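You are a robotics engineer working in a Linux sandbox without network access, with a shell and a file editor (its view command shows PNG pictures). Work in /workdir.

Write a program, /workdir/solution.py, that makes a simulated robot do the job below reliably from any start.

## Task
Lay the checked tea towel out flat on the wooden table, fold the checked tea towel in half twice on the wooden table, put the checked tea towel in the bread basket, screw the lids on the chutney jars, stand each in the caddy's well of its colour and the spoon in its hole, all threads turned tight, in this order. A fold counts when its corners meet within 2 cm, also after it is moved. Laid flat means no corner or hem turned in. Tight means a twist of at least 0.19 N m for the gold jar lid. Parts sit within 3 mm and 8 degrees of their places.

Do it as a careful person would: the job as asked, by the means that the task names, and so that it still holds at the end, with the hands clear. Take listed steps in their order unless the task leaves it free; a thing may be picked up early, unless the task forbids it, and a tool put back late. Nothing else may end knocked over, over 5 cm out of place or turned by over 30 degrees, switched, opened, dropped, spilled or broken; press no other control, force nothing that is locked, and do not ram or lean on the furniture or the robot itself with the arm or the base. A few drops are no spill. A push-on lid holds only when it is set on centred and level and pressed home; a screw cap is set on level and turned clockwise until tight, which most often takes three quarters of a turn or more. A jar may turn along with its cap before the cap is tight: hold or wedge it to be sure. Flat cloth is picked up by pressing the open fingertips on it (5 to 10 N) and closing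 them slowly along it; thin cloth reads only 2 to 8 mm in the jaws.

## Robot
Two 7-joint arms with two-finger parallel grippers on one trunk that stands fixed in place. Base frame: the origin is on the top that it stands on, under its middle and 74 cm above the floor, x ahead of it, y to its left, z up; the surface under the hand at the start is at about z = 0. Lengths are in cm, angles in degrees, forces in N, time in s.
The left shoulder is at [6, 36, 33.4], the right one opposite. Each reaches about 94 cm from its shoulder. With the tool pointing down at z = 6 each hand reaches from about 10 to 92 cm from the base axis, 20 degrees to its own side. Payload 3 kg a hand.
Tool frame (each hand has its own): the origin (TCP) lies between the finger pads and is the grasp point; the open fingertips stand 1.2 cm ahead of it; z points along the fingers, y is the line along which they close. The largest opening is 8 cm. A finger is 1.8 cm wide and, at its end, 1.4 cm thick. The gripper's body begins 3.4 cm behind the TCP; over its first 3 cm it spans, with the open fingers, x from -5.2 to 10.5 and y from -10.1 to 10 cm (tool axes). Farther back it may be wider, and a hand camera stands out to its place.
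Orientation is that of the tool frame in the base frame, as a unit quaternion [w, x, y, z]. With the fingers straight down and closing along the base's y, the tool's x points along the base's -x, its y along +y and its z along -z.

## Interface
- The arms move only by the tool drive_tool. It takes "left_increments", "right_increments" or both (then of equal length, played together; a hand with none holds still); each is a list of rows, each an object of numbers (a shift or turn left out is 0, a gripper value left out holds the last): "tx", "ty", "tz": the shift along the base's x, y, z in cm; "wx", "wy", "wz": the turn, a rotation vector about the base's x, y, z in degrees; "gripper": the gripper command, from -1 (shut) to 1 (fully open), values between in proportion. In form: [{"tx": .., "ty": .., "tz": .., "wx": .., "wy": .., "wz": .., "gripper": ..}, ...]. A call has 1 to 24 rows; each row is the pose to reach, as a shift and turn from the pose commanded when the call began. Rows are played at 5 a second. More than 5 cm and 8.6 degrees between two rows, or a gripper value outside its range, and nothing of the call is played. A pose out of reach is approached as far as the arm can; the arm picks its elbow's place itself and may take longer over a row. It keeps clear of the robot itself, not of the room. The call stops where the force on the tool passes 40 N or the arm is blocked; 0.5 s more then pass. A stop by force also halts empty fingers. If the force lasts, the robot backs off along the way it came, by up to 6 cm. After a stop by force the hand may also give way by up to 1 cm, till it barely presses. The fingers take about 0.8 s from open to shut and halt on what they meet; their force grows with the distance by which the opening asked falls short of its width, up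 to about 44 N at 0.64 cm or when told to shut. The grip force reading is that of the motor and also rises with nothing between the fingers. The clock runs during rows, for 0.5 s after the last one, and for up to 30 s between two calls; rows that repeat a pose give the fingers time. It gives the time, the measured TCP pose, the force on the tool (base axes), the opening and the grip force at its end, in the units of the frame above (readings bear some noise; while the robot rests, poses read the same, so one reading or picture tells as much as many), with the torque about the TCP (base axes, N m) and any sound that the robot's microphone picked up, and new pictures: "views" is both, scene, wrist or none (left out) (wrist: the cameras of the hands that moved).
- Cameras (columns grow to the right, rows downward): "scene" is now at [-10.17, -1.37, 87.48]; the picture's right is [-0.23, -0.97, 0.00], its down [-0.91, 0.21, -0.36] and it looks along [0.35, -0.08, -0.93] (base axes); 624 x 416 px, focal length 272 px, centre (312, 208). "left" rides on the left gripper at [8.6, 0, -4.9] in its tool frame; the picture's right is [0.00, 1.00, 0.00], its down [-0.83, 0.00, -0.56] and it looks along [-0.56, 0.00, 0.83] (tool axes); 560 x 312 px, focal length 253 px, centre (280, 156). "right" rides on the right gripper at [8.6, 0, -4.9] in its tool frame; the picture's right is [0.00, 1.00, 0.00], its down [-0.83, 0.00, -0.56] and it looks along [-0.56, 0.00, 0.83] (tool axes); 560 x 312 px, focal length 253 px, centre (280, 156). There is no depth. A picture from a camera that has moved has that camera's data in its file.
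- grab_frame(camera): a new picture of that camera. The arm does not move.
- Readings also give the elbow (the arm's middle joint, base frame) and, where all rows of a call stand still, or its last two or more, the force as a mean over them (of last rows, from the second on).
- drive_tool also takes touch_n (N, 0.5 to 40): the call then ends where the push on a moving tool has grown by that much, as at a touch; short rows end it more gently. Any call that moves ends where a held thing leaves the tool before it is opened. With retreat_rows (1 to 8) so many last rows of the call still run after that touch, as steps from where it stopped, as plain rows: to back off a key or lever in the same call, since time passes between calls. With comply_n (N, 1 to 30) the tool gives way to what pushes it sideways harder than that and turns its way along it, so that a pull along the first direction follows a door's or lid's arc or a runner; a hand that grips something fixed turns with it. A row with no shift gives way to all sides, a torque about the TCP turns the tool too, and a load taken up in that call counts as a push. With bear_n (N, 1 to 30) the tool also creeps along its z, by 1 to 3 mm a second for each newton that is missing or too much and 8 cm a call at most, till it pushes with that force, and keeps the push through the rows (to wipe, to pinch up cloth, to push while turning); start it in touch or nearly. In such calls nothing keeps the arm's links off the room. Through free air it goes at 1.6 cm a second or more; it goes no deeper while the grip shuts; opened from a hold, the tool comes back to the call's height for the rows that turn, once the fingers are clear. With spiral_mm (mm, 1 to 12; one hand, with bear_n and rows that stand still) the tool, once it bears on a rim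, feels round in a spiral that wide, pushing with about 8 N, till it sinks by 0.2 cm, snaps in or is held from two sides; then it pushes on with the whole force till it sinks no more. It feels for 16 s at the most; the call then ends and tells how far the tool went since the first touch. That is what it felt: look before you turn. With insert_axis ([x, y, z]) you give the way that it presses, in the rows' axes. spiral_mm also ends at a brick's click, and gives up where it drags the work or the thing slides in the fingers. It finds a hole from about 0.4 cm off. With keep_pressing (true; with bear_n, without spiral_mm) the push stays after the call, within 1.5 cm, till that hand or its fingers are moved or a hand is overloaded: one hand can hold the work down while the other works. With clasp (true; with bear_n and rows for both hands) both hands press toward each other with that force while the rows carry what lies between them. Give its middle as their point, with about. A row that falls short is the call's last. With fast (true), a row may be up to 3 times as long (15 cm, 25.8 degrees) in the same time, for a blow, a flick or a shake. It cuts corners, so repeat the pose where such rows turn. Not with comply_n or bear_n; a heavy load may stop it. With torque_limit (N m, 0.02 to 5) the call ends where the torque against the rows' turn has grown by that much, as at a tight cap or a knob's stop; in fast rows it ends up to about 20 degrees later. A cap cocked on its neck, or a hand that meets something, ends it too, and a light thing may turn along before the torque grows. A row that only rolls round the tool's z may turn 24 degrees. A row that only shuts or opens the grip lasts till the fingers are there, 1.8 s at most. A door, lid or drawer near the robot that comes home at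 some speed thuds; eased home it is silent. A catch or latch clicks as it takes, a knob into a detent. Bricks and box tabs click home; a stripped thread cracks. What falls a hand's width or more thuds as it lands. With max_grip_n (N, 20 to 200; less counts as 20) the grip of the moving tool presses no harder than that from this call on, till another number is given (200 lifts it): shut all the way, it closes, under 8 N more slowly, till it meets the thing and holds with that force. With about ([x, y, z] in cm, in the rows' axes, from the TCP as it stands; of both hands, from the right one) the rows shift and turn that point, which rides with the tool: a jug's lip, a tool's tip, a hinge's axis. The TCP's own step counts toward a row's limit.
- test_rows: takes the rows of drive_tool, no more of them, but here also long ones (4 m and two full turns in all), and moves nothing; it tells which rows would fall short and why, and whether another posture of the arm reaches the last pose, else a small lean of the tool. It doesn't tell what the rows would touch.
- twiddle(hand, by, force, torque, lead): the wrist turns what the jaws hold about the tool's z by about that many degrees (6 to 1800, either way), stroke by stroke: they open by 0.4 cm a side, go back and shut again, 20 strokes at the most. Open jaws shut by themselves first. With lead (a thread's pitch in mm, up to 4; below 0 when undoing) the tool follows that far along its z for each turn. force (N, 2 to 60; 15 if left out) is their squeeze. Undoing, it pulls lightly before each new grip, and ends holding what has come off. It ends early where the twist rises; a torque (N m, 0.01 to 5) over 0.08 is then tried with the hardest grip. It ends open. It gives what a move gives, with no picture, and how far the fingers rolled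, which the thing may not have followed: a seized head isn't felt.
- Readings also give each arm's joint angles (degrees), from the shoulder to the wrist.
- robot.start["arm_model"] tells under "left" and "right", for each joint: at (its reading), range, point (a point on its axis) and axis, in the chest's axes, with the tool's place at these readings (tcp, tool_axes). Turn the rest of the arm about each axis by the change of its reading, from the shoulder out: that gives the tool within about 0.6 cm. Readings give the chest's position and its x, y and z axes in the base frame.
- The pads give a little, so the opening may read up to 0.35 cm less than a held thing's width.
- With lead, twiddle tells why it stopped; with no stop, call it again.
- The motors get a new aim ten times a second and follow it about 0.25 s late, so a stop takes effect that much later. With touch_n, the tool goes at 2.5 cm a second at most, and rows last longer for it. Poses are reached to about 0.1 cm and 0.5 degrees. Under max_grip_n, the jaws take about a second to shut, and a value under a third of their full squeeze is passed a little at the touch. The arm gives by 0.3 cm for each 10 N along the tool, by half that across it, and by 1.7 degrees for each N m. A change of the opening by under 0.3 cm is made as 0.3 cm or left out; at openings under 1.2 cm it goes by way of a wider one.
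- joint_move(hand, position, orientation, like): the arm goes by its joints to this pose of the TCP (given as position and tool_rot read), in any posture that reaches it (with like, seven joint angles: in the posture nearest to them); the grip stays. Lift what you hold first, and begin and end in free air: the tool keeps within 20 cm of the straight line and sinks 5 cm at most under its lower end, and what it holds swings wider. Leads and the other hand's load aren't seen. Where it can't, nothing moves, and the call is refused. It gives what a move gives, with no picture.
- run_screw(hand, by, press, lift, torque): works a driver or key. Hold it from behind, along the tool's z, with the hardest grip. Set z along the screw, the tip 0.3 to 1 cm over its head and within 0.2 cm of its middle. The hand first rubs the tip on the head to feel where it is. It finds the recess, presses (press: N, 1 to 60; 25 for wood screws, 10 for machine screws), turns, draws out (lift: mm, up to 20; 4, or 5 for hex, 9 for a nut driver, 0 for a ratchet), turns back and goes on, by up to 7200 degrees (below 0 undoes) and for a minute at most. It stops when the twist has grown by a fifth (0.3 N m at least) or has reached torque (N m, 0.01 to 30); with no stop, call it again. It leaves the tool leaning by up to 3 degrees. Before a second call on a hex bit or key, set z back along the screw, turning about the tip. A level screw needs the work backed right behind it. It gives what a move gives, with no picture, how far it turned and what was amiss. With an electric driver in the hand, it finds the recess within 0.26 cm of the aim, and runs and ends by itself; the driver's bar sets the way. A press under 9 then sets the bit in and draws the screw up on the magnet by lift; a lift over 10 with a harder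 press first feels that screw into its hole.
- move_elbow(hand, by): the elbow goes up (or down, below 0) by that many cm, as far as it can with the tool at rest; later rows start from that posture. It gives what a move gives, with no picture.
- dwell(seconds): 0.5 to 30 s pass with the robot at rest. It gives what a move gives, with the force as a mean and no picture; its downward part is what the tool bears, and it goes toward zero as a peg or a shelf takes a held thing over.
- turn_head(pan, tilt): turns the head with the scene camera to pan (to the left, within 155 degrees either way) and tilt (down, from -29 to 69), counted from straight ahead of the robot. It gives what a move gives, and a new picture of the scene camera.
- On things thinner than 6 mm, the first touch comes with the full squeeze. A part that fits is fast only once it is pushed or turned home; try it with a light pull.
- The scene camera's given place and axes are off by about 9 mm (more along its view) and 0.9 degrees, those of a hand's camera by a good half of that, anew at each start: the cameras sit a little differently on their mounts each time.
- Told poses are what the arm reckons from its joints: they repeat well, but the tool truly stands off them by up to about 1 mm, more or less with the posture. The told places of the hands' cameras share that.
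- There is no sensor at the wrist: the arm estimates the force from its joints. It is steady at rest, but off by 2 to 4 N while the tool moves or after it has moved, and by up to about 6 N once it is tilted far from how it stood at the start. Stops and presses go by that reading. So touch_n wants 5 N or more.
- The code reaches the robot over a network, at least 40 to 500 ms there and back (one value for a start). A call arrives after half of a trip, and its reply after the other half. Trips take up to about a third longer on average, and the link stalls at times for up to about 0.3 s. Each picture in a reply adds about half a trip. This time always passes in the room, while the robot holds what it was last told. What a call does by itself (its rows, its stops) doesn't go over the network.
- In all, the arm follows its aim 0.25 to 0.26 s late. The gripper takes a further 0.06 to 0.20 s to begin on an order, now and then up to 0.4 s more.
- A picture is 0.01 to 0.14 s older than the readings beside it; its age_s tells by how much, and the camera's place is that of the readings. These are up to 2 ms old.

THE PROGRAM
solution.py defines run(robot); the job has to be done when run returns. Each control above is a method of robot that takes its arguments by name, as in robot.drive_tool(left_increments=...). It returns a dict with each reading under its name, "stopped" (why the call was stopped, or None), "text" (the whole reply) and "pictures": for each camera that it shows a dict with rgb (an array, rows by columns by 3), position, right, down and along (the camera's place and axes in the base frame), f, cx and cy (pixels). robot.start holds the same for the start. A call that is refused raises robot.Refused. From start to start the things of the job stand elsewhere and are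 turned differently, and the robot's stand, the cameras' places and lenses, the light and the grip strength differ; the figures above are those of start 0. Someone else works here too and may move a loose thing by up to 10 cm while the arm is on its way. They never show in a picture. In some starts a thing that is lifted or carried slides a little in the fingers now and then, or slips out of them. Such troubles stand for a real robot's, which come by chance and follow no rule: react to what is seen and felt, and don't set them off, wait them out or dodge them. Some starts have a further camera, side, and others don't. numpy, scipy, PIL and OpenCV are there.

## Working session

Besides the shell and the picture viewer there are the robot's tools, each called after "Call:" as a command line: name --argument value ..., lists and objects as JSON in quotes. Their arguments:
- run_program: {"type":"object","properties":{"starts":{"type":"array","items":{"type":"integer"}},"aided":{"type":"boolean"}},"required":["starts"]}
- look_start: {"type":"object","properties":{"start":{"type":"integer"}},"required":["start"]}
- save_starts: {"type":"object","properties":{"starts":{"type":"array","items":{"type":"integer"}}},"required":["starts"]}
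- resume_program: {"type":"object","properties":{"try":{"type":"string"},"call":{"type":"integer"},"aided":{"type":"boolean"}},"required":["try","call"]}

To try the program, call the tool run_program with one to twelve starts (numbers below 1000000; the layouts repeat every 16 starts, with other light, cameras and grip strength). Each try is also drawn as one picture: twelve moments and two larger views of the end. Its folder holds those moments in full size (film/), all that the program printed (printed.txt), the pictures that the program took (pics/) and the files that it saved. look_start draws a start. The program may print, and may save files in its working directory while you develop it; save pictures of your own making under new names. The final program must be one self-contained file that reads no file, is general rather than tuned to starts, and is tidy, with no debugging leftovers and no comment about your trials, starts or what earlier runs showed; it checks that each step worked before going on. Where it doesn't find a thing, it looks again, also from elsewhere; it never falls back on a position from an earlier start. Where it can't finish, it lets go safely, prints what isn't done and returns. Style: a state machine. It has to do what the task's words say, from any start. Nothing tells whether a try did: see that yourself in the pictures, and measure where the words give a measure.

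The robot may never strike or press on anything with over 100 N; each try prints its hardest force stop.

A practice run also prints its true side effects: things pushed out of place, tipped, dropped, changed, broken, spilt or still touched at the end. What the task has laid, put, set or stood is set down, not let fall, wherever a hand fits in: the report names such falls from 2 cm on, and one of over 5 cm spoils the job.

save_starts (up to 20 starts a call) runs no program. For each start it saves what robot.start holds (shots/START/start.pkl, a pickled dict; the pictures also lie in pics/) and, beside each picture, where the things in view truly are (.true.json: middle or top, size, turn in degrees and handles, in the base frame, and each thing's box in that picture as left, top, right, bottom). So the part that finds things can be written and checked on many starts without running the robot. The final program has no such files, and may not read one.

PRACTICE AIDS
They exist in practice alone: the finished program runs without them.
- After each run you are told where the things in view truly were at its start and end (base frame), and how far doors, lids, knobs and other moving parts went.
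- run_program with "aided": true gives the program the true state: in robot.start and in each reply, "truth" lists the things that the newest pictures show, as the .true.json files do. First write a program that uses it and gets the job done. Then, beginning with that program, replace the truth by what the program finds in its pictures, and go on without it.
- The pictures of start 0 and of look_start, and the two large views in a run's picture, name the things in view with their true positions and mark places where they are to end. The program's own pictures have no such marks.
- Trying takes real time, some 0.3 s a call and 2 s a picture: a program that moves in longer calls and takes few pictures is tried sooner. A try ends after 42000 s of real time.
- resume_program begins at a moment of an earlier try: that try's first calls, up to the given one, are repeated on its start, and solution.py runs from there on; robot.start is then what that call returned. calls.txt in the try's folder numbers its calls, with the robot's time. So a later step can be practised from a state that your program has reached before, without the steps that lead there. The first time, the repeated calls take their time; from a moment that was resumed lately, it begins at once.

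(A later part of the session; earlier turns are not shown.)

```bash
cd /workdir; cat src/c_parts.py src/h_jars.py; cat dev/j3.py dev/dbg.py dev/build.sh
```

```text
# ---------------------------------------------------------------- finding the jars, lids and caddy

COLOURS = ("green", "red")
LID_RADIUS, LID_HEIGHT = 2.7, 1.4
TRAY_FLOOR = 0.4
JAR_HEIGHT, CLOSED_JAR_HEIGHT = 5.2, 5.6
CHUTNEY_RADIUS, CHUTNEY_LEVEL = 2.15, 5.0
CADDY_TOP, WELL_FLOOR = 2.4, 0.6
WELL_RADIUS, WELL_OFFSET = 2.875, 3.73
HOLE_OFFSET = 2.92
HOLDER_TOP, SPOON_TOP = 2.6, 12.3


def colour_mask(view, rgb, colour):
    red, yellow = view.tint(rgb)
    with np.errstate(invalid="ignore"):
        if colour == "green":
            return (red < -0.25) & (yellow - red > 0.25)
        if colour == "red":
            return (red > 0.1) & (red - yellow > 0.33)
        return (red > -0.25) & (red < 0.35) & (yellow > 0.24)


def find_discs(view, colour, z, radius, near, reach):
    """Rough middles of the round patches of one colour at the level z, the nearest first."""
    grid = Grid(near - reach - 2 * radius, near + reach + 2 * radius, 0.15)
    mask = colour_mask(view, view.sample(grid.xy, z), colour)
    filled = grid.mean_over(mask, radius)
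    score = filled - 0.8 * grid.mean_over(mask, 1.5 * radius)
    peaks = (score == cv2.dilate(score, grid.disc(radius))) & (filled > 0.6) & (score > 0.15)
    discs = []
    for xy in sorted(grid.xy[peaks], key=lambda xy: norm(xy - near)):
        if norm(xy - near) <= reach and all(norm(xy - other) > radius for other in discs):
            discs.append(xy)
    return discs


def fit_circle(view, guess, radius, top, contrast, bottom=None, reach=0.6):
    """Fits the outline of an upright round thing; returns its middle, its radius and how well it fits.

    `contrast` turns colours into a value that rises from the thing outward. On the side toward the
    camera the outline of a solid thing is its lower edge, at `bottom`.
    """
    step = 0.04
    angles = np.radians(np.arange(0, 360, 5))
    out = np.c_[np.cos(angles), np.sin(angles)]
    offsets = np.arange(-reach - 0.5, reach + 0.5, step)
    offsets = offsets[offsets > -radius]
    facing = (guess + radius * out - view.position[:2]) @ out.T
    levels = np.where(np.diag(facing) > 0, top, top if bottom is None else bottom)
    colours = view.sample(guess + (radius + offsets)[None, :, None] * out[:, None], levels[:, None])
    rise = np.nan_to_num(ndimage.gaussian_filter1d(contrast(colours), (1.6), axis=1, order=1))
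    rise = ndimage.gaussian_filter1d(rise, 0.7, axis=0, mode="wrap")
    rise /= max(np.percentile(rise.max(axis=1), 60), 1e-6)

    design = np.c_[out, np.ones(len(out))]
    shifts = np.arange(-reach, reach + 0.01, 0.06)
    trials = np.array(list(itertools.product(shifts, shifts, radius * np.linspace(-0.06, 0.06, 7))))
    columns = np.clip(np.rint((trials @ design.T - offsets[0]) / step).astype(int), 0, len(offsets) - 1)
    fit = trials[np.clip(rise, -1, 1)[np.arange(len(out)), columns].sum(axis=1).argmax()]
    for _ in range(4):
        weights = np.clip(rise, 0, None) ** 2 * np.exp(-((offsets - (design @ fit)[:, None]) / 0.12) ** 2)
        strength = np.clip(np.sqrt(weights.max(axis=1)), 0, 1)
        edges = weights @ offsets / np.maximum(weights.sum(axis=1), 1e-9)
        fit = np.linalg.lstsq(design * strength[:, None], edges * strength, rcond=None)[0]
    return guess + fit[:2], radius + fit[2], float(np.mean(strength > 0.35))


def blueness(rgb):
    return rgb[..., 2] / np.nanmean(rgb)


def not_gold(rgb):
    return (rgb[..., 2] + 8) / (rgb[..., 1] + 8)


def not_coloured(rgb):
    return rgb.min(axis=-1) - rgb.max(axis=-1)


class Caddy:
    """Where the caddy stands, from the middles of its two wells."""

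    def __init__(self, green, red):
        self.centre = (green + red) / 2
        self.along = unit(red - green)
        self.yaw = heading(self.along) - 90
        self.wells = {"green": self.centre - WELL_OFFSET * self.along, "red": self.centre + WELL_OFFSET * self.along}
        self.hole = self.centre + HOLE_OFFSET * toward(self.yaw)


def find_well(view, floor):
    """The middle of the well whose coloured floor is seen at this place."""
    middle, _, fit = fit_circle(view, floor, WELL_RADIUS, CADDY_TOP, blueness, reach=0.7)
    return middle if fit > 0.5 else None


def find_empty_wells(view, near, reach):
    """The middles of the green and the red well, told from the two jars by the dark hole beside them."""
    floors = [find_discs(view, colour, WELL_FLOOR, 2.1, near, reach + WELL_OFFSET) for colour in COLOURS]
    for pair in itertools.product(*floors):
        if abs(norm(pair[1] - pair[0]) - 2 * WELL_OFFSET) > 1.0:
            continue
        wells = [find_well(view, floor) for floor in pair]
        if all(well is not None for well in wells) and shows_hole(view, Caddy(*wells).hole):
            return wells
    return None


def shows_hole(view, xy):
    ring = np.array([[toward(angle) for angle in range(0, 360, 30)]])
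    inner, outer = (view.sample(xy + r * ring, CADDY_TOP) for r in (0.2, 0.85))
    red, yellow = view.tint(np.median(outer, axis=1))
    return np.median(inner) < 0.7 * np.median(outer) and red[0] > -0.2 and yellow[0] < 0.1


def calibrate(lens, sightings):
    """Finds how a camera sits on its mount, from pictures of the two wells; returns the misfit left."""
    pixels = [view.project(with_height(wells, CADDY_TOP)) for view, wells in sightings]

    def misfit(unknowns):
        lens.mount = unknowns[:6]
        ends = unknowns[6:8] + WELL_OFFSET * np.outer([-1, 1], toward(unknowns[8]))
        errors = [view.ground(seen, CADDY_TOP) - ends for (view, _), seen in zip(sightings, pixels)]
        return np.r_[np.ravel(errors) / 0.04, lens.mount / 0.5]

    first = Caddy(*sightings[0][1])
    errors = misfit(least_squares(misfit, np.r_[lens.mount, first.centre, first.yaw + 90], loss="soft_l1").x)
    return 0.04 * np.abs(errors[:-6]).max()


def fit_lid(view, guess, top):
    """The middle of a lid whose top lies at this level, or None."""
    middle, radius, fit = fit_circle(view, guess, LID_RADIUS, top, not_gold, top - LID_HEIGHT)
    return middle if fit > 0.6 and abs(radius / LID_RADIUS - 1) < 0.07 else None


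def find_lid(view, near, top, reach=2.0):
    middles = (fit_lid(view, guess, top) for guess in find_discs(view, "gold", top - 0.3, LID_RADIUS, near, reach))
    return next((middle for middle in middles if middle is not None), None)


def find_lids(view, near, reach):
    """All lids around a place, as (middle, level of the top); the level follows from how large they look."""
    lids = {}
    for level in (TRAY_FLOOR + LID_HEIGHT, CADDY_TOP + LID_HEIGHT, TRAY_FLOOR + CLOSED_JAR_HEIGHT):
        for guess in find_discs(view, "gold", level - 0.3, LID_RADIUS, near, reach):
            middle, radius, fit = fit_circle(view, guess, LID_RADIUS, level, not_gold, level - LID_HEIGHT)
            misfit, pixel = abs(radius / LID_RADIUS - 1), view.project(with_height(middle, level))
            twin = next((key for key in lids if norm(pixel - key) < 12), tuple(pixel))
            if fit > 0.6 and misfit < lids.get(twin, (0.07,))[0]:
                lids[twin] = (misfit, middle, level)
    return [(middle, level) for _, middle, level in lids.values()]


def find_open_jar(view, colour, near, reach, caddy):
    """The middle of an open jar, from the chutney in its mouth, or None."""
    well = view.ground(view.project(with_height(caddy.wells[colour], WELL_FLOOR)), CHUTNEY_LEVEL)
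    for guess in find_discs(view, colour, CHUTNEY_LEVEL, CHUTNEY_RADIUS, near, reach):
        middle, radius, fit = fit_circle(view, guess, CHUTNEY_RADIUS, CHUTNEY_LEVEL, not_coloured)
        if fit > 0.45 and 1.95 < radius < 2.4 and norm(middle - well) > 2.0:
            return middle
    return None


def tanness(view, xy, z):
    return np.clip((view.tint(view.sample(xy, z))[1] + 0.27) / 0.22, 0, 1)


def find_spoon(view, near, reach):
    """The foot of the spoon: a tan stem that rises out of the holder's grey ring. None if it isn't seen."""
    grid = Grid(near - reach - 1, near + reach + 1, 0.08)
    tan = cv2.GaussianBlur(np.nan_to_num(tanness(view, grid.xy, HOLDER_TOP), nan=0.5), (0, 0), 1.0)
    away = grid.xy - view.position[:2]
    away /= np.linalg.norm(away, axis=2, keepdims=True) + 1e-6

    def around(radius, angles):
        turns = [np.array([toward(angle), left_of(toward(angle))]) for angle in angles]
        return np.array([grid.at(tan, grid.xy + radius * away @ turn) for turn in turns])

    ring = around(0.75, range(75, 286, 30))
    stem = np.concatenate([around(0.28, range(0, 360, 60)), around(0.8, [0])])
    score = stem.mean(axis=0) - ring.mean(axis=0) - 0.5 * ring.max(axis=0)
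    score[np.linalg.norm(grid.xy - near, axis=2) > reach] = 0
    best = np.unravel_index(score.argmax(), score.shape)
    return grid.xy[best] if score[best] > 0.35 else None


def find_hole(view, near, top):
    """The middle of a narrow dark hole close to this place, or None."""
    middle, radius, fit = fit_circle(view, near, 0.47, top, blueness, reach=0.36)
    return middle if fit > 0.6 and 0.33 < radius < 0.7 else None


def spoon_stands(view, foot):
    """Tells whether a pale stem rises straight up from this place on the dark caddy."""
    heights = np.linspace(CADDY_TOP + 2.0, SPOON_TOP - 2.0, 10)[None]
    stem = view.sample(np.tile(foot, (1, 10, 1)), heights)[..., 0]
    top = view.sample(foot + 1.0 * np.array([[toward(angle) for angle in range(0, 360, 30)]]), CADDY_TOP)[..., 0]
    return np.median(stem) > 1.25 * np.median(top)


# ---------------------------------------------------------------- the jars and the spoon

BENCH = vec(22, 10)  # about the middle between the tray and the caddy
FINGERTIP = 1.24  # how far the TCP stands over what the fingertips touch
LID_OPENING = 6.5
SPOON_GRIP_HEIGHT, SPOON_LEAN = 8.3, -40.0
SPOON_WAITS = pose((58, 40), 12, 0, SPOON_LEAN)
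OPEN, CAPPED, TIGHT, STOOD = "open", "capped", "tight", "stood"


class JarWork:
    """States for the jars and the spoon. Each one returns the state that follows.

    The spoon stands too close to the jars for a hand to work on them, so the left hand takes it
    first and holds it aside while the right hand closes the jars and stands them in the caddy.
    """

    def __init__(self, worker):
        self.worker = worker
        self.caddy = None
        self.jars = {}  # colour: middle
        self.stage = dict.fromkeys(COLOURS, OPEN)
        self.lids = []  # (middle, level of the top) of the loose lids
        self.holder = None
        self.spoon_tip = None  # where the held spoon's tip is from the TCP, ahead and to the left
        self.spoon_turn = 0.0
        self.spoon_stood = False
        self.colour = COLOURS[0]  # the jar that is being worked on
        self.taken_at = None  # the pose at which the right hand took what it holds

    def undone(self):
        steps = [f"screwing the lid on the {c} jar" for c in COLOURS if self.stage[c] in (OPEN, CAPPED)]
        steps += [f"standing the {c} jar in its well" for c in COLOURS if self.stage[c] != STOOD]
        return steps + ([] if self.spoon_stood else ["standing the spoon in its hole"])

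    # ---- looking

    def search(self, hand, find, what, first=None):
        """Looks down from one place after another until `find` sees what it is after."""
        places = [(BENCH + vec(*shift), 36) for shift in ((0, 0), (6, -9), (7, 7), (-4, -5), (18, 0))]
        for xy, height in ([first] if first else []) + places:
            try:
                found = find(self.worker.look_down(hand, xy, height, -26.0))
            except Setback:
                continue
            if found is not None:
                return found
        raise Setback(f"{what} is not to be seen")

    def calibrate_cameras(self):
        """Learns how each hand's camera sits, from views of the caddy at several turns and heights."""
        worker = self.worker
        worker.move(left=[pose((45, 10), 32, -20), PARKED["left"]], right=PARKED["right"])
        for hand, side in (("right", 1), ("left", -1)):
            worker.lenses[hand].mount = np.zeros(6)
            self.caddy = Caddy(*self.search(hand, lambda view: find_empty_wells(view, BENCH, 25), "the caddy"))
            sightings = []
            for yaw, ahead, height, lean in ((140, 0, 23, -22), (105, 5, 34, -30), (90, -3, 23, -24),
                                             (40, -9, 24, -12), (10, 4, 34, -32), (-25, 0, 23, -30)):
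                goal = view_pose(self.caddy.centre + ahead * toward(side * yaw), height, side * yaw, lean)
                path = worker.route(hand, goal, 16.0)
                if path is not None:
                    worker.move(**{hand: path})
                    view = worker.view(hand)
                    wells = find_empty_wells(view, self.caddy.centre, 12)
                    sightings += [] if wells is None else [(view, np.array(wells))]
            if len(sightings) < 3 or calibrate(worker.lenses[hand], sightings) > 0.25:
                raise Setback(f"the {hand} camera's views of the caddy don't agree")
            worker.park(hand)

    def take_stock(self, view):
        """Notes where the caddy, the jars and the loose lids are; None unless this view shows them all."""
        lids = find_lids(view, BENCH, 30)
        caddy = self.caddy_in(view, lids)
        if caddy is None:
            return None
        jars = {c: caddy.wells[c] if self.stage[c] == STOOD else find_open_jar(view, c, BENCH, 30, caddy)
                for c in COLOURS}
        high = [xy for xy, level in lids if level > 5 and all(j is None or norm(xy - j) > 2 for j in jars.values())]
        covered = [c for c in COLOURS if jars[c] is None]
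        if len(high) < len(covered) or any(c not in self.jars for c in covered):
            return None
        choice = min(itertools.permutations(high, len(covered)),
                     key=lambda spots: sum(norm(xy - self.jars[c]) ** 0.5 for c, xy in zip(covered, spots)))
        jars.update(zip(covered, choice))
        loose = [(xy, level) for xy, level in lids if all(norm(xy - jar) > 2 for jar in jars.values())]
        stage = {c: CAPPED if c in covered and self.stage[c] == OPEN else self.stage[c] for c in COLOURS}
        stage.update({c: OPEN for c in COLOURS if c not in covered and stage[c] != STOOD})
        if not loose and OPEN in stage.values():
            return None
        self.caddy, self.jars, self.lids, self.stage = caddy, jars, loose, stage
        return True

    def caddy_in(self, view, lids):
        """The caddy, from its empty wells and from the lids of the jars that stand in it."""
        if STOOD not in self.stage.values():
            wells = find_empty_wells(view, self.caddy.centre, 16)
            return wells and Caddy(*wells)
        top = WELL_FLOOR + CLOSED_JAR_HEIGHT
        tops = [view.ground(view.project(with_height(xy, level)), top) for xy, level in lids if level > 5]
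        options = [tops if self.stage[c] == STOOD else
                   [find_well(view, xy) for xy in find_discs(view, c, WELL_FLOOR, 2.1, self.caddy.wells[c], 14)]
< truncated lines 307-353 >
...screw_lid, COLOURS), (OPEN, self.cap_jar, COLOURS),
                                    (TIGHT, self.stand_jar, COLOURS[::-1])):
            for self.colour in order:
                if self.stage[self.colour] == stage:
                    return state
        return self.choose_step

    def take_spoon(self):
        worker = self.worker
        worker.park("right")
        self.search("left", self.take_stock, "a jar, a lid or the caddy")
        self.holder = self.search("left", lambda view: find_spoon(view, BENCH, 22), "the spoon")
        square = nearest_turn(heading(self.jars["green"] - self.jars["red"]) - 90, -90, 180)
        yaws = sorted(range(-130, -45, 3), key=lambda yaw: abs(yaw - square) / 100 - min(1.0, clearance(
            pose(self.holder, SPOON_GRIP_HEIGHT, yaw, SPOON_LEAN), 3, self.posts(self.holder))))
        over = SPOON_TOP + 4
        looks = [view_pose(self.holder + 6.5 * toward(yaw), 26, yaw, SPOON_LEAN) for yaw in yaws]
        yaw = worker.travel("left", looks, over, opening=3.0)[3]
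        foot = find_spoon(worker.view("left"), self.holder, 2.5)
        if foot is None:
            raise Setback("the spoon is no longer where it was")

        grasp = pose(foot, SPOON_GRIP_HEIGHT, yaw, SPOON_LEAN)
        worker.move(left=[at_height(backed_off(grasp, 5), over), backed_off(grasp, 5)])
        if not worker.move(left=grasp, step=1.5, touch_n=8):
            worker.move(left=backed_off(grasp, 5))
            raise Setback("something is in the way to the spoon")
        worker.grip("left", 0, max_grip_n=30)
        if not worker.holds("left", 0.4, 1.2):
            worker.grip("left", 3.0)
            worker.move(left=backed_off(grasp, 5))
            raise Setback("the fingers missed the spoon")
        grasp = worker.pose("left")
        self.holder, self.spoon_tip, self.spoon_turn = foot, np.zeros(2), yaw - square
        worker.move(left=shifted(grasp, z=3), step=1.0)
        worker.move(left=[shifted(grasp, z=7), view_pose(foot, grasp[2] + 16.3, yaw, SPOON_LEAN)], step=2.5)
        socket = find_hole(worker.view("left"), foot, HOLDER_TOP)
        offset = (foot if socket is None else socket) - grasp[:2]
        self.spoon_tip = vec(offset @ toward(yaw), offset @ toward(yaw + 90))
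        worker.move(left=[pose((40, 22), 16, yaw, SPOON_LEAN), SPOON_WAITS], step=3.0)
        return self.choose_step

    def take_lid(self, lid, top):
        """Takes a lid by its rim with the right hand, at a turn and lean that keep clear of its neighbours."""
        worker, posts, z = self.worker, self.posts(lid), top + 0.1
        middle = mid_yaw("right", lid)
        grasps = [pose(lid, z, yaw, lean) for yaw in np.arange(middle - 130, middle + 101, 10) for lean in (0, 12, 20)]
        grasps.sort(key=lambda g: abs(g[3] - 110) / 300 + g[4] / 100 - min(0.8, clearance(g, LID_OPENING, posts)))
        worker.travel("right", HUB["right"], over=12, opening=LID_OPENING)
        grasp = next((g for g in grasps[:40] if worker.reaches("right", [at_height(g, z + 9), g])), None)
        if grasp is None:
            raise Setback("the lid is out of reach")
        worker.move(right=at_height(grasp, z + 9))
        lid = find_lid(worker.view("right"), lid, top, reach=1.2)
        if lid is None:
            raise Setback("the lid is no longer where it was")
        worker.move(right=pose(lid, z + 5, *grasp[3:]))
        if worker.feel_down("right", z - 0.5, step=1.0) > z + 0.75:
            raise Setback("the fingers did not get down beside the lid")
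        worker.move(right=shifted(worker.pose("right"), z=0.1))
        self.close_on("lid")
        worker.lift("right", z + 8, step=2.0)

    def close_on(self, what):
        self.worker.grip("right", 0, max_grip_n=200)
        if not self.worker.holds("right", 4.9, 5.7):
            raise Setback(f"the fingers missed the {what}")
        self.taken_at = self.worker.pose("right")

    def let_go(self, z):
        self.worker.grip("right", LID_OPENING + 0.3)
        self.taken_at = None
        self.worker.lift("right", z)

    def cap_jar(self):
        worker = self.worker
        lid, top = min(self.lids, key=lambda found: norm(found[0] - self.jars[self.colour]))
        self.take_lid(lid, top)
        lean, rest = self.taken_at[4], self.taken_at[2] - top + TRAY_FLOOR + JAR_HEIGHT + 0.7
        jar = self.find_jar(over=11)
        worker.travel("right", [pose(jar, rest + 1.8, yaw, lean) for yaw in (90, 50, 130)], over=10)
        if not rest - 0.9 < worker.feel_down("right", rest - 1.0, step=0.3) < rest + 1.4:
            raise Setback("the lid did not come to rest on the jar")
        self.let_go(11)
        self.stage[self.colour] = CAPPED
        return self.screw_lid

    def press_on_lid(self, jar):
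        """Sets the open fingertips on the lid and bears on it; returns the hand's height."""
        worker, lowest = self.worker, CLOSED_JAR_HEIGHT + FINGERTIP
        starts = [pose(jar, lowest + 2.4, mid_yaw("right", jar) + turn) for turn in (135, 100, 60)]
        worker.travel("right", starts, over=lowest + 2.4, opening=3.6)
        if not lowest - 0.4 < worker.feel_down("right", lowest - 0.5, step=0.4) < lowest + 1.9:
            raise Setback("the fingertips did not meet the lid")
        worker.play({"right": [{"tz": 0.0}] * 6}, bear_n=30)
        return worker.pose("right")[2]

    def turn_lid(self, jar, angle):
        """Turns the lid while the press keeps the jar from turning along, then eases off."""
        worker, sign = self.worker, math.copysign(1, angle)
        worker.play({"right": [{"wz": sign * 10.0 * i} for i in range(1, 5)]}, bear_n=30)
        drift, count = jar - worker.pose("right")[:2], math.ceil((abs(angle) - 40) / 13)
        rows = [{"wz": (angle - sign * 40) * i / count, "tx": drift[0] * min(1, i / 4), "ty": drift[1] * min(1, i / 4)}
                for i in range(1, count + 1)]
        worker.play({"right": rows}, bear_n=30)

    def ease_off(self):
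        self.worker.play({"right": [{"tz": z} for z in (0.5, 1.0, 2.4)]})

    def screw_lid(self):
        """Runs the lid down its thread, then turns on under a firm press till the jar slips on its base."""
        jar = self.find_jar(over=11)
        loose = self.press_on_lid(jar)
        for stroke, angle in enumerate((-270, -200, -270, -270)):
            self.turn_lid(jar, angle)
            self.ease_off()
            if loose - self.press_on_lid(jar) > 0.22 and stroke > 0:
                self.turn_lid(jar, -60)
                self.worker.play({"right": [{"tz": -0.2, "wz": -6.0 * i} for i in range(-1, 9) if i]})
                self.ease_off()
                self.stage[self.colour] = TIGHT
                return self.choose_step
        self.ease_off()
        return self.reseat_lid

    def reseat_lid(self):
        """Undoes a lid that would not run down, lifts it off and sets it on anew."""
        worker, jar = self.worker, self.find_jar(over=11)
        for _ in range(3):
            worker.travel("right", pose(jar, 9.3, mid_yaw("right", jar) - 110), over=9.3, opening=3.6)
            worker.feel_down("right", CLOSED_JAR_HEIGHT + FINGERTIP - 0.5, step=0.4)
            self.turn_lid(jar, 200)
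            self.ease_off()
        self.lids = [(self.find_jar(over=11), TRAY_FLOOR + JAR_HEIGHT + 0.7)]
        self.stage[self.colour] = OPEN
        return self.cap_jar

    def stand_jar(self):
        worker = self.worker
        self.find_caddy("right")
        jar, well = self.find_jar(over=11), self.caddy.wells[self.colour]
        posts, z = self.posts(jar), TRAY_FLOOR + CLOSED_JAR_HEIGHT - 1.0
        across = nearest_turn(self.caddy.yaw + 90, 160, 180)
        yaws = sorted(np.arange(across - 180, across + 41, 10), key=lambda yaw: abs(yaw - across) / 300 - min(
            0.8, clearance(pose(jar, z, yaw), LID_OPENING, posts)))
        worker.travel("right", [pose(jar, z + 4, yaw) for yaw in yaws], over=z + 4, opening=LID_OPENING)
        if worker.feel_down("right", z, step=1.0) > z + 0.4:
            raise Setback("the fingers did not get down beside the jar")
        self.close_on("jar")

        seated = self.taken_at[2] - TRAY_FLOOR + WELL_FLOOR
        path = self.way_to_well(jar, well, seated + 3.3, across)
        worker.lift("right", path[0][2], step=1.5)
        worker.move(right=path, step=2.5)
        if worker.feel_down("right", seated - 0.7, step=0.4) > seated + 0.3:
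            worker.feel_down("right", seated - 0.7, step=0.3, force=9)
        if worker.pose("right")[2] > seated + 1.2:
            raise Setback("the jar did not slide into its well")
        worker.move(right=shifted(worker.pose("right"), z=0.1))
        self.let_go(12)
        view = worker.look_down("right", well, 21, over=12)
        if find_lid(view, well, WELL_FLOOR + CLOSED_JAR_HEIGHT, reach=1.0) is None:
            self.jars[self.colour] = well
            raise Setback("the jar does not stand in its well")
        self.stage[self.colour] = STOOD
        return self.choose_step

    def way_to_well(self, jar, well, z, across):
        """Poses that carry a jar low round the other jar, or else over it."""
        other = next(xy for colour, xy in self.jars.items() if colour != self.colour)
        side = toward(self.caddy.yaw) * math.copysign(1, (jar - well) @ toward(self.caddy.yaw))
        for corners in ([well + 7 * side], [jar - 7 * side, well + 7 * side]):
            points = [jar] + corners + [well]
            line = np.concatenate([np.linspace(a, b, 20) for a, b in zip(points, points[1:])])
            if np.linalg.norm(line - other, axis=1).min() > 2 * LID_RADIUS + 1.0:
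                break
        else:
            points, z = [jar, well], z + 3.6
        return [pose(jar, z, self.taken_at[3])] + [pose(xy, z, across) for xy in points[1:]]

    def stand_spoon(self):
        worker = self.worker
        worker.park("right")
        yaw = float(np.clip(self.caddy.yaw + self.spoon_turn, -125, -60))
        worker.travel("left", pose((38, 20), 17, yaw, SPOON_LEAN), over=14, step=3.0)

        def hole_in(view):
            caddy = self.caddy_in(view, find_lids(view, BENCH, 30))
            self.caddy = caddy or self.caddy
            return caddy and (caddy.hole, find_hole(view, caddy.hole, CADDY_TOP - 0.1))

        for height in (34, 25.5):
            worker.travel("left", view_pose(self.caddy.hole, height, yaw, SPOON_LEAN), over=16, step=3.0)
            found = hole_in(worker.view("left"))
        if found is None:
            raise Setback("the caddy is not to be seen")
        hole = found[0] if found[1] is None else (found[0] + found[1]) / 2
        aim = hole - self.spoon_tip[0] * toward(yaw) - self.spoon_tip[1] * toward(yaw + 90)

        seated, depth = SPOON_GRIP_HEIGHT - TRAY_FLOOR + WELL_FLOOR, CADDY_TOP - WELL_FLOOR
        worker.move(left=[pose(aim, seated + 8, yaw, SPOON_LEAN)], step=2.5)
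        highest = 0.0
        for shift in [np.zeros(2)] + [r * toward(yaw + a) for r in (0.3, 0.6) for a in (0, 180, 90, 270, 45, 225)]:
            worker.move(left=pose(aim + shift, max(highest, seated + depth + 0.8) + 0.7, yaw, SPOON_LEAN), step=2.0)
            z = worker.feel_down("left", seated - 0.5, step=0.3)
            highest = max(highest, z)
            if z < max(seated + 1.0, highest - 1.2):
                break
            worker.lift("left", z + 1.0)
        else:
            worker.lift("left", 17)
            raise Setback("the spoon did not find its hole")
        worker.grip("left", 3.0)
        self.spoon_tip, self.spoon_stood = None, True
        away = backed_off(worker.pose("left"), 4.5)
        worker.move(left=[away, at_height(away, SPOON_TOP + 4)], step=2.0)
        return self.check_result

    def check_result(self):
        self.find_caddy("left")
        view = self.worker.look_down("left", self.caddy.hole + 2.0 * toward(self.caddy.yaw), 28, over=17)
        self.spoon_stood = spoon_stands(view, self.caddy.hole)
        if not self.spoon_stood:
            raise Setback("the spoon does not stand in its hole")
        return None

    def recover(self):
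        """Puts back what the right hand still holds, and gets it clear."""
        worker = self.worker
        if self.taken_at is not None and worker.holds("right", 4.5, 5.7):
            worker.travel("right", shifted(self.taken_at, z=2.5), over=self.taken_at[2] + 7, step=2.5)
            worker.feel_down("right", self.taken_at[2] - 1.0, step=0.4)
        if worker.pose("right")[2] < 12:
            self.let_go(12)
        self.taken_at = None


def backed_off(p, distance):
    """The pose that lies this far back along the fingers."""
    return np.r_[p[:3] - distance * rotation(p).apply([0, 0, 1]), p[3:]]
def run(robot):
    w = Worker(robot); J = JarWork(w); fails = 0
    _fd = Worker.feel_down
    def fd(self, hand, z, **k):
        r = _fd(self, hand, z, **k); log('    feel', hand[0], self.pose(hand)[:4], 'aim %.2f' % z); return r
    Worker.feel_down = fd
    _pl = JarWork.press_on_lid
    def pl(self, jar):
        r = _pl(self, jar); log('    press %.2f' % r); return r
    JarWork.press_on_lid = pl
    def cal():
        J.calibrate_cameras(); log([l.mount for l in w.lenses.values()]); return J.choose_step
    state = cal
    while state and fails < 5:
        if state.__name__ != 'choose_step': log(state.__name__, J.colour, w.reading['time_s'], J.spoon_tip if J.spoon_tip is not None else '')
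        try: state = state()
        except Setback as e:
            log('SETBACK', state.__name__, e); fails += 1
            try: J.recover()
            except Setback as e: log('SETBACK in recover', e)
            state = state if state is cal else J.choose_step
    log('end', J.undone(), w.reading['time_s'], round(time.time() - _T0))
    pickle.dump(TRUTH.get('all'), open('truth.pkl', 'wb'))


# ---- dev only
import builtins, time, json, pickle
_LOG = open('log.txt', 'a')
def log(*a): builtins.print(*a, file=_LOG, flush=True)
np.set_printoptions(precision=2, suppress=True, linewidth=200)
TRUTH = {}
_T0 = time.time()
_call = Arms.call
def _traced(self, name, **kw):
    out = _call(self, name, **kw)
    if out.get('truth'): TRUTH['now'] = out['truth']; TRUTH.setdefault('all', []).append((out.get('time_s'), out['truth']))
    if out.get('stopped') and 'as was asked' not in out['stopped']: log('  STOP', out['time_s'], out['stopped'][:140])
    return out
Arms.call = _traced
def true(name):
    return [t for t in TRUTH.get('now', []) if name in t['name']]
def st(a, h, tag):
    L = a.reading; log(tag, 't', L['time_s'], a.pose(h), 'F', L[h + '_ft_force'], 'Tz', L[h + '_torque'][2], 'w', L[h + '_width'], 'g', L[h + '_gripper_force'], 'j', [round(x) for x in L[h + '_joint angles']])
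def variant():
    f = '/workdir/dev/variant.txt'; k = int(open(f).read()); open(f, 'w').write(str(k + 1)); log('variant', k); return k
#!/bin/bash
cd /workdir; cat src/[a-y]_*.py dev/dbg.py "$@" > solution.py; python3 -m py_compile solution.py && (python3 -m pyflakes solution.py 2>/dev/null | head)
```

```bash
cd /workdir; sed -n 88,150p src/h_jars.py; cat runs/051*107/log.txt 2>/dev/null | head -40; ls runs | tail -5; ls runs/051*107 
```

```text
        loose = [(xy, level) for xy, level in lids if all(norm(xy - jar) > 2 for jar in jars.values())]
        stage = {c: CAPPED if c in covered and self.stage[c] == OPEN else self.stage[c] for c in COLOURS}
        stage.update({c: OPEN for c in COLOURS if c not in covered and stage[c] != STOOD})
        if not loose and OPEN in stage.values():
            return None
        self.caddy, self.jars, self.lids, self.stage = caddy, jars, loose, stage
        return True

    def caddy_in(self, view, lids):
        """The caddy, from its empty wells and from the lids of the jars that stand in it."""
        if STOOD not in self.stage.values():
            wells = find_empty_wells(view, self.caddy.centre, 16)
            return wells and Caddy(*wells)
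        top = WELL_FLOOR + CLOSED_JAR_HEIGHT
        tops = [view.ground(view.project(with_height(xy, level)), top) for xy, level in lids if level > 5]
        options = [tops if self.stage[c] == STOOD else
                   [find_well(view, xy) for xy in find_discs(view, c, WELL_FLOOR, 2.1, self.caddy.wells[c], 14)]
                   for c in COLOURS]
        caddies = [Caddy(green, red) for green, red in itertools.product(*options)
                   if green is not None and red is not None and abs(norm(red - green) - 2 * WELL_OFFSET) < 0.5]
        caddies = [caddy for caddy in caddies if caddy.along @ self.caddy.along > 0.5]
        return min(caddies, key=lambda caddy: norm(caddy.centre - self.caddy.centre), default=None)

    def find_caddy(self, hand):
        near = (self.caddy.centre, 24)
        self.caddy = self.search(hand, lambda v: self.caddy_in(v, find_lids(v, BENCH, 30)), "the caddy", near)

    def find_jar(self, over):
        """Measures where the jar in hand stands, from straight above it."""
        near = self.jars[self.colour]
        view = self.worker.look_down("right", near, 21, over=over)
        if self.stage[self.colour] == OPEN:
            jar = find_open_jar(view, self.colour, near, 2.0, self.caddy)
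        else:
            jar = find_lid(view, near, TRAY_FLOOR + CLOSED_JAR_HEIGHT)
        if jar is None:
            raise Setback(f"the {self.colour} jar is no longer where it was")
        self.jars[self.colour] = jar
        return jar

    def posts(self, but):
        """What stands on the table, as upright posts, leaving out the thing at `but`."""
        posts = [(*xy, LID_RADIUS, 6.3) for xy in self.jars.values()] + [(*xy, LID_RADIUS, z) for xy, z in self.lids]
        posts = [post for post in posts if norm(post[:2] - but) > 1.5]
        if norm(self.holder - but) > 1.5:
            posts.append((*self.holder, 1.2, HOLDER_TOP))
        if norm(self.caddy.centre - but) > 6.5:
            posts += [(*(self.caddy.centre + d * self.caddy.along), 4.4, CADDY_TOP) for d in (-4, 0, 4)]
        return posts

    # ---- states

    def choose_step(self):
        if self.spoon_stood:
            return self.check_result
        if self.spoon_tip is None:
            return self.take_spoon
        if not self.worker.holds("left", 0.4, 1.2):
            self.spoon_tip = None
            raise Setback("the spoon has slipped from the hand")
        if all(stage == STOOD for stage in self.stage.values()):
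            return self.stand_spoon
        self.search("right", self.take_stock, "a jar, a lid or the caddy")
cal green 0.0 
[array([-0.29, -0.08, -0.47, -0.15, -0.13,  0.01]), array([ 0.14, -0.03,  0.11, -0.06, -0.  ,  0.02])]
take_spoon green 62.2 
cap_jar green 91.5 [0.07 0.04]
    feel r [ 15.53  17.93   1.64 144.83] aim 1.40
    feel r [31.16 17.97  6.23 89.92] aim 5.23
screw_lid green 122.2 [0.07 0.04]
    feel r [ 31.26  17.97   7.55 209.66] aim 6.34
    press 7.51
SETBACK screw_lid the right hand cannot reach [31.2, 18.0, 9.2, 245.0, 0.0, 0.0]
screw_lid green 154.3 [0.07 0.04]
    feel r [ 31.17  17.95   7.33 210.16] aim 6.34
    press 7.29
SETBACK screw_lid the right hand cannot reach [31.2, 17.9, 9.2, 245.0, 0.0, 0.0]
screw_lid green 186.4 [0.07 0.04]
    feel r [ 31.14  17.83   7.27 209.66] aim 6.34
    press 7.21
SETBACK screw_lid the right hand cannot reach [31.1, 17.8, 9.2, 245.0, 0.0, 0.0]
screw_lid green 218.6 [0.07 0.04]
    feel r [ 31.    17.48   7.24 210.02] aim 6.34
    press 7.22
SETBACK screw_lid the right hand cannot reach [31.0, 17.5, 9.2, 245.0, 0.0, 0.0]
screw_lid green 250.5 [0.07 0.04]
    feel r [ 30.64  17.27   7.24 210.13] aim 6.34
    press 7.20
SETBACK screw_lid the right hand cannot reach [30.6, 17.3, 9.2, 245.2, 0.0, 0.0]
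end ['screwing the lid on the green jar', 'screwing the lid on the red jar', 'standing the green jar in its well', 'standing the red jar in its well', 'standing the spoon in its hole'] 278.0 457
050_start105
050_start106
050_start107
051_start107
051_start109
calls.txt
film
film.png
log.txt
pics
printed.txt
solution.py
truth.pkl
```

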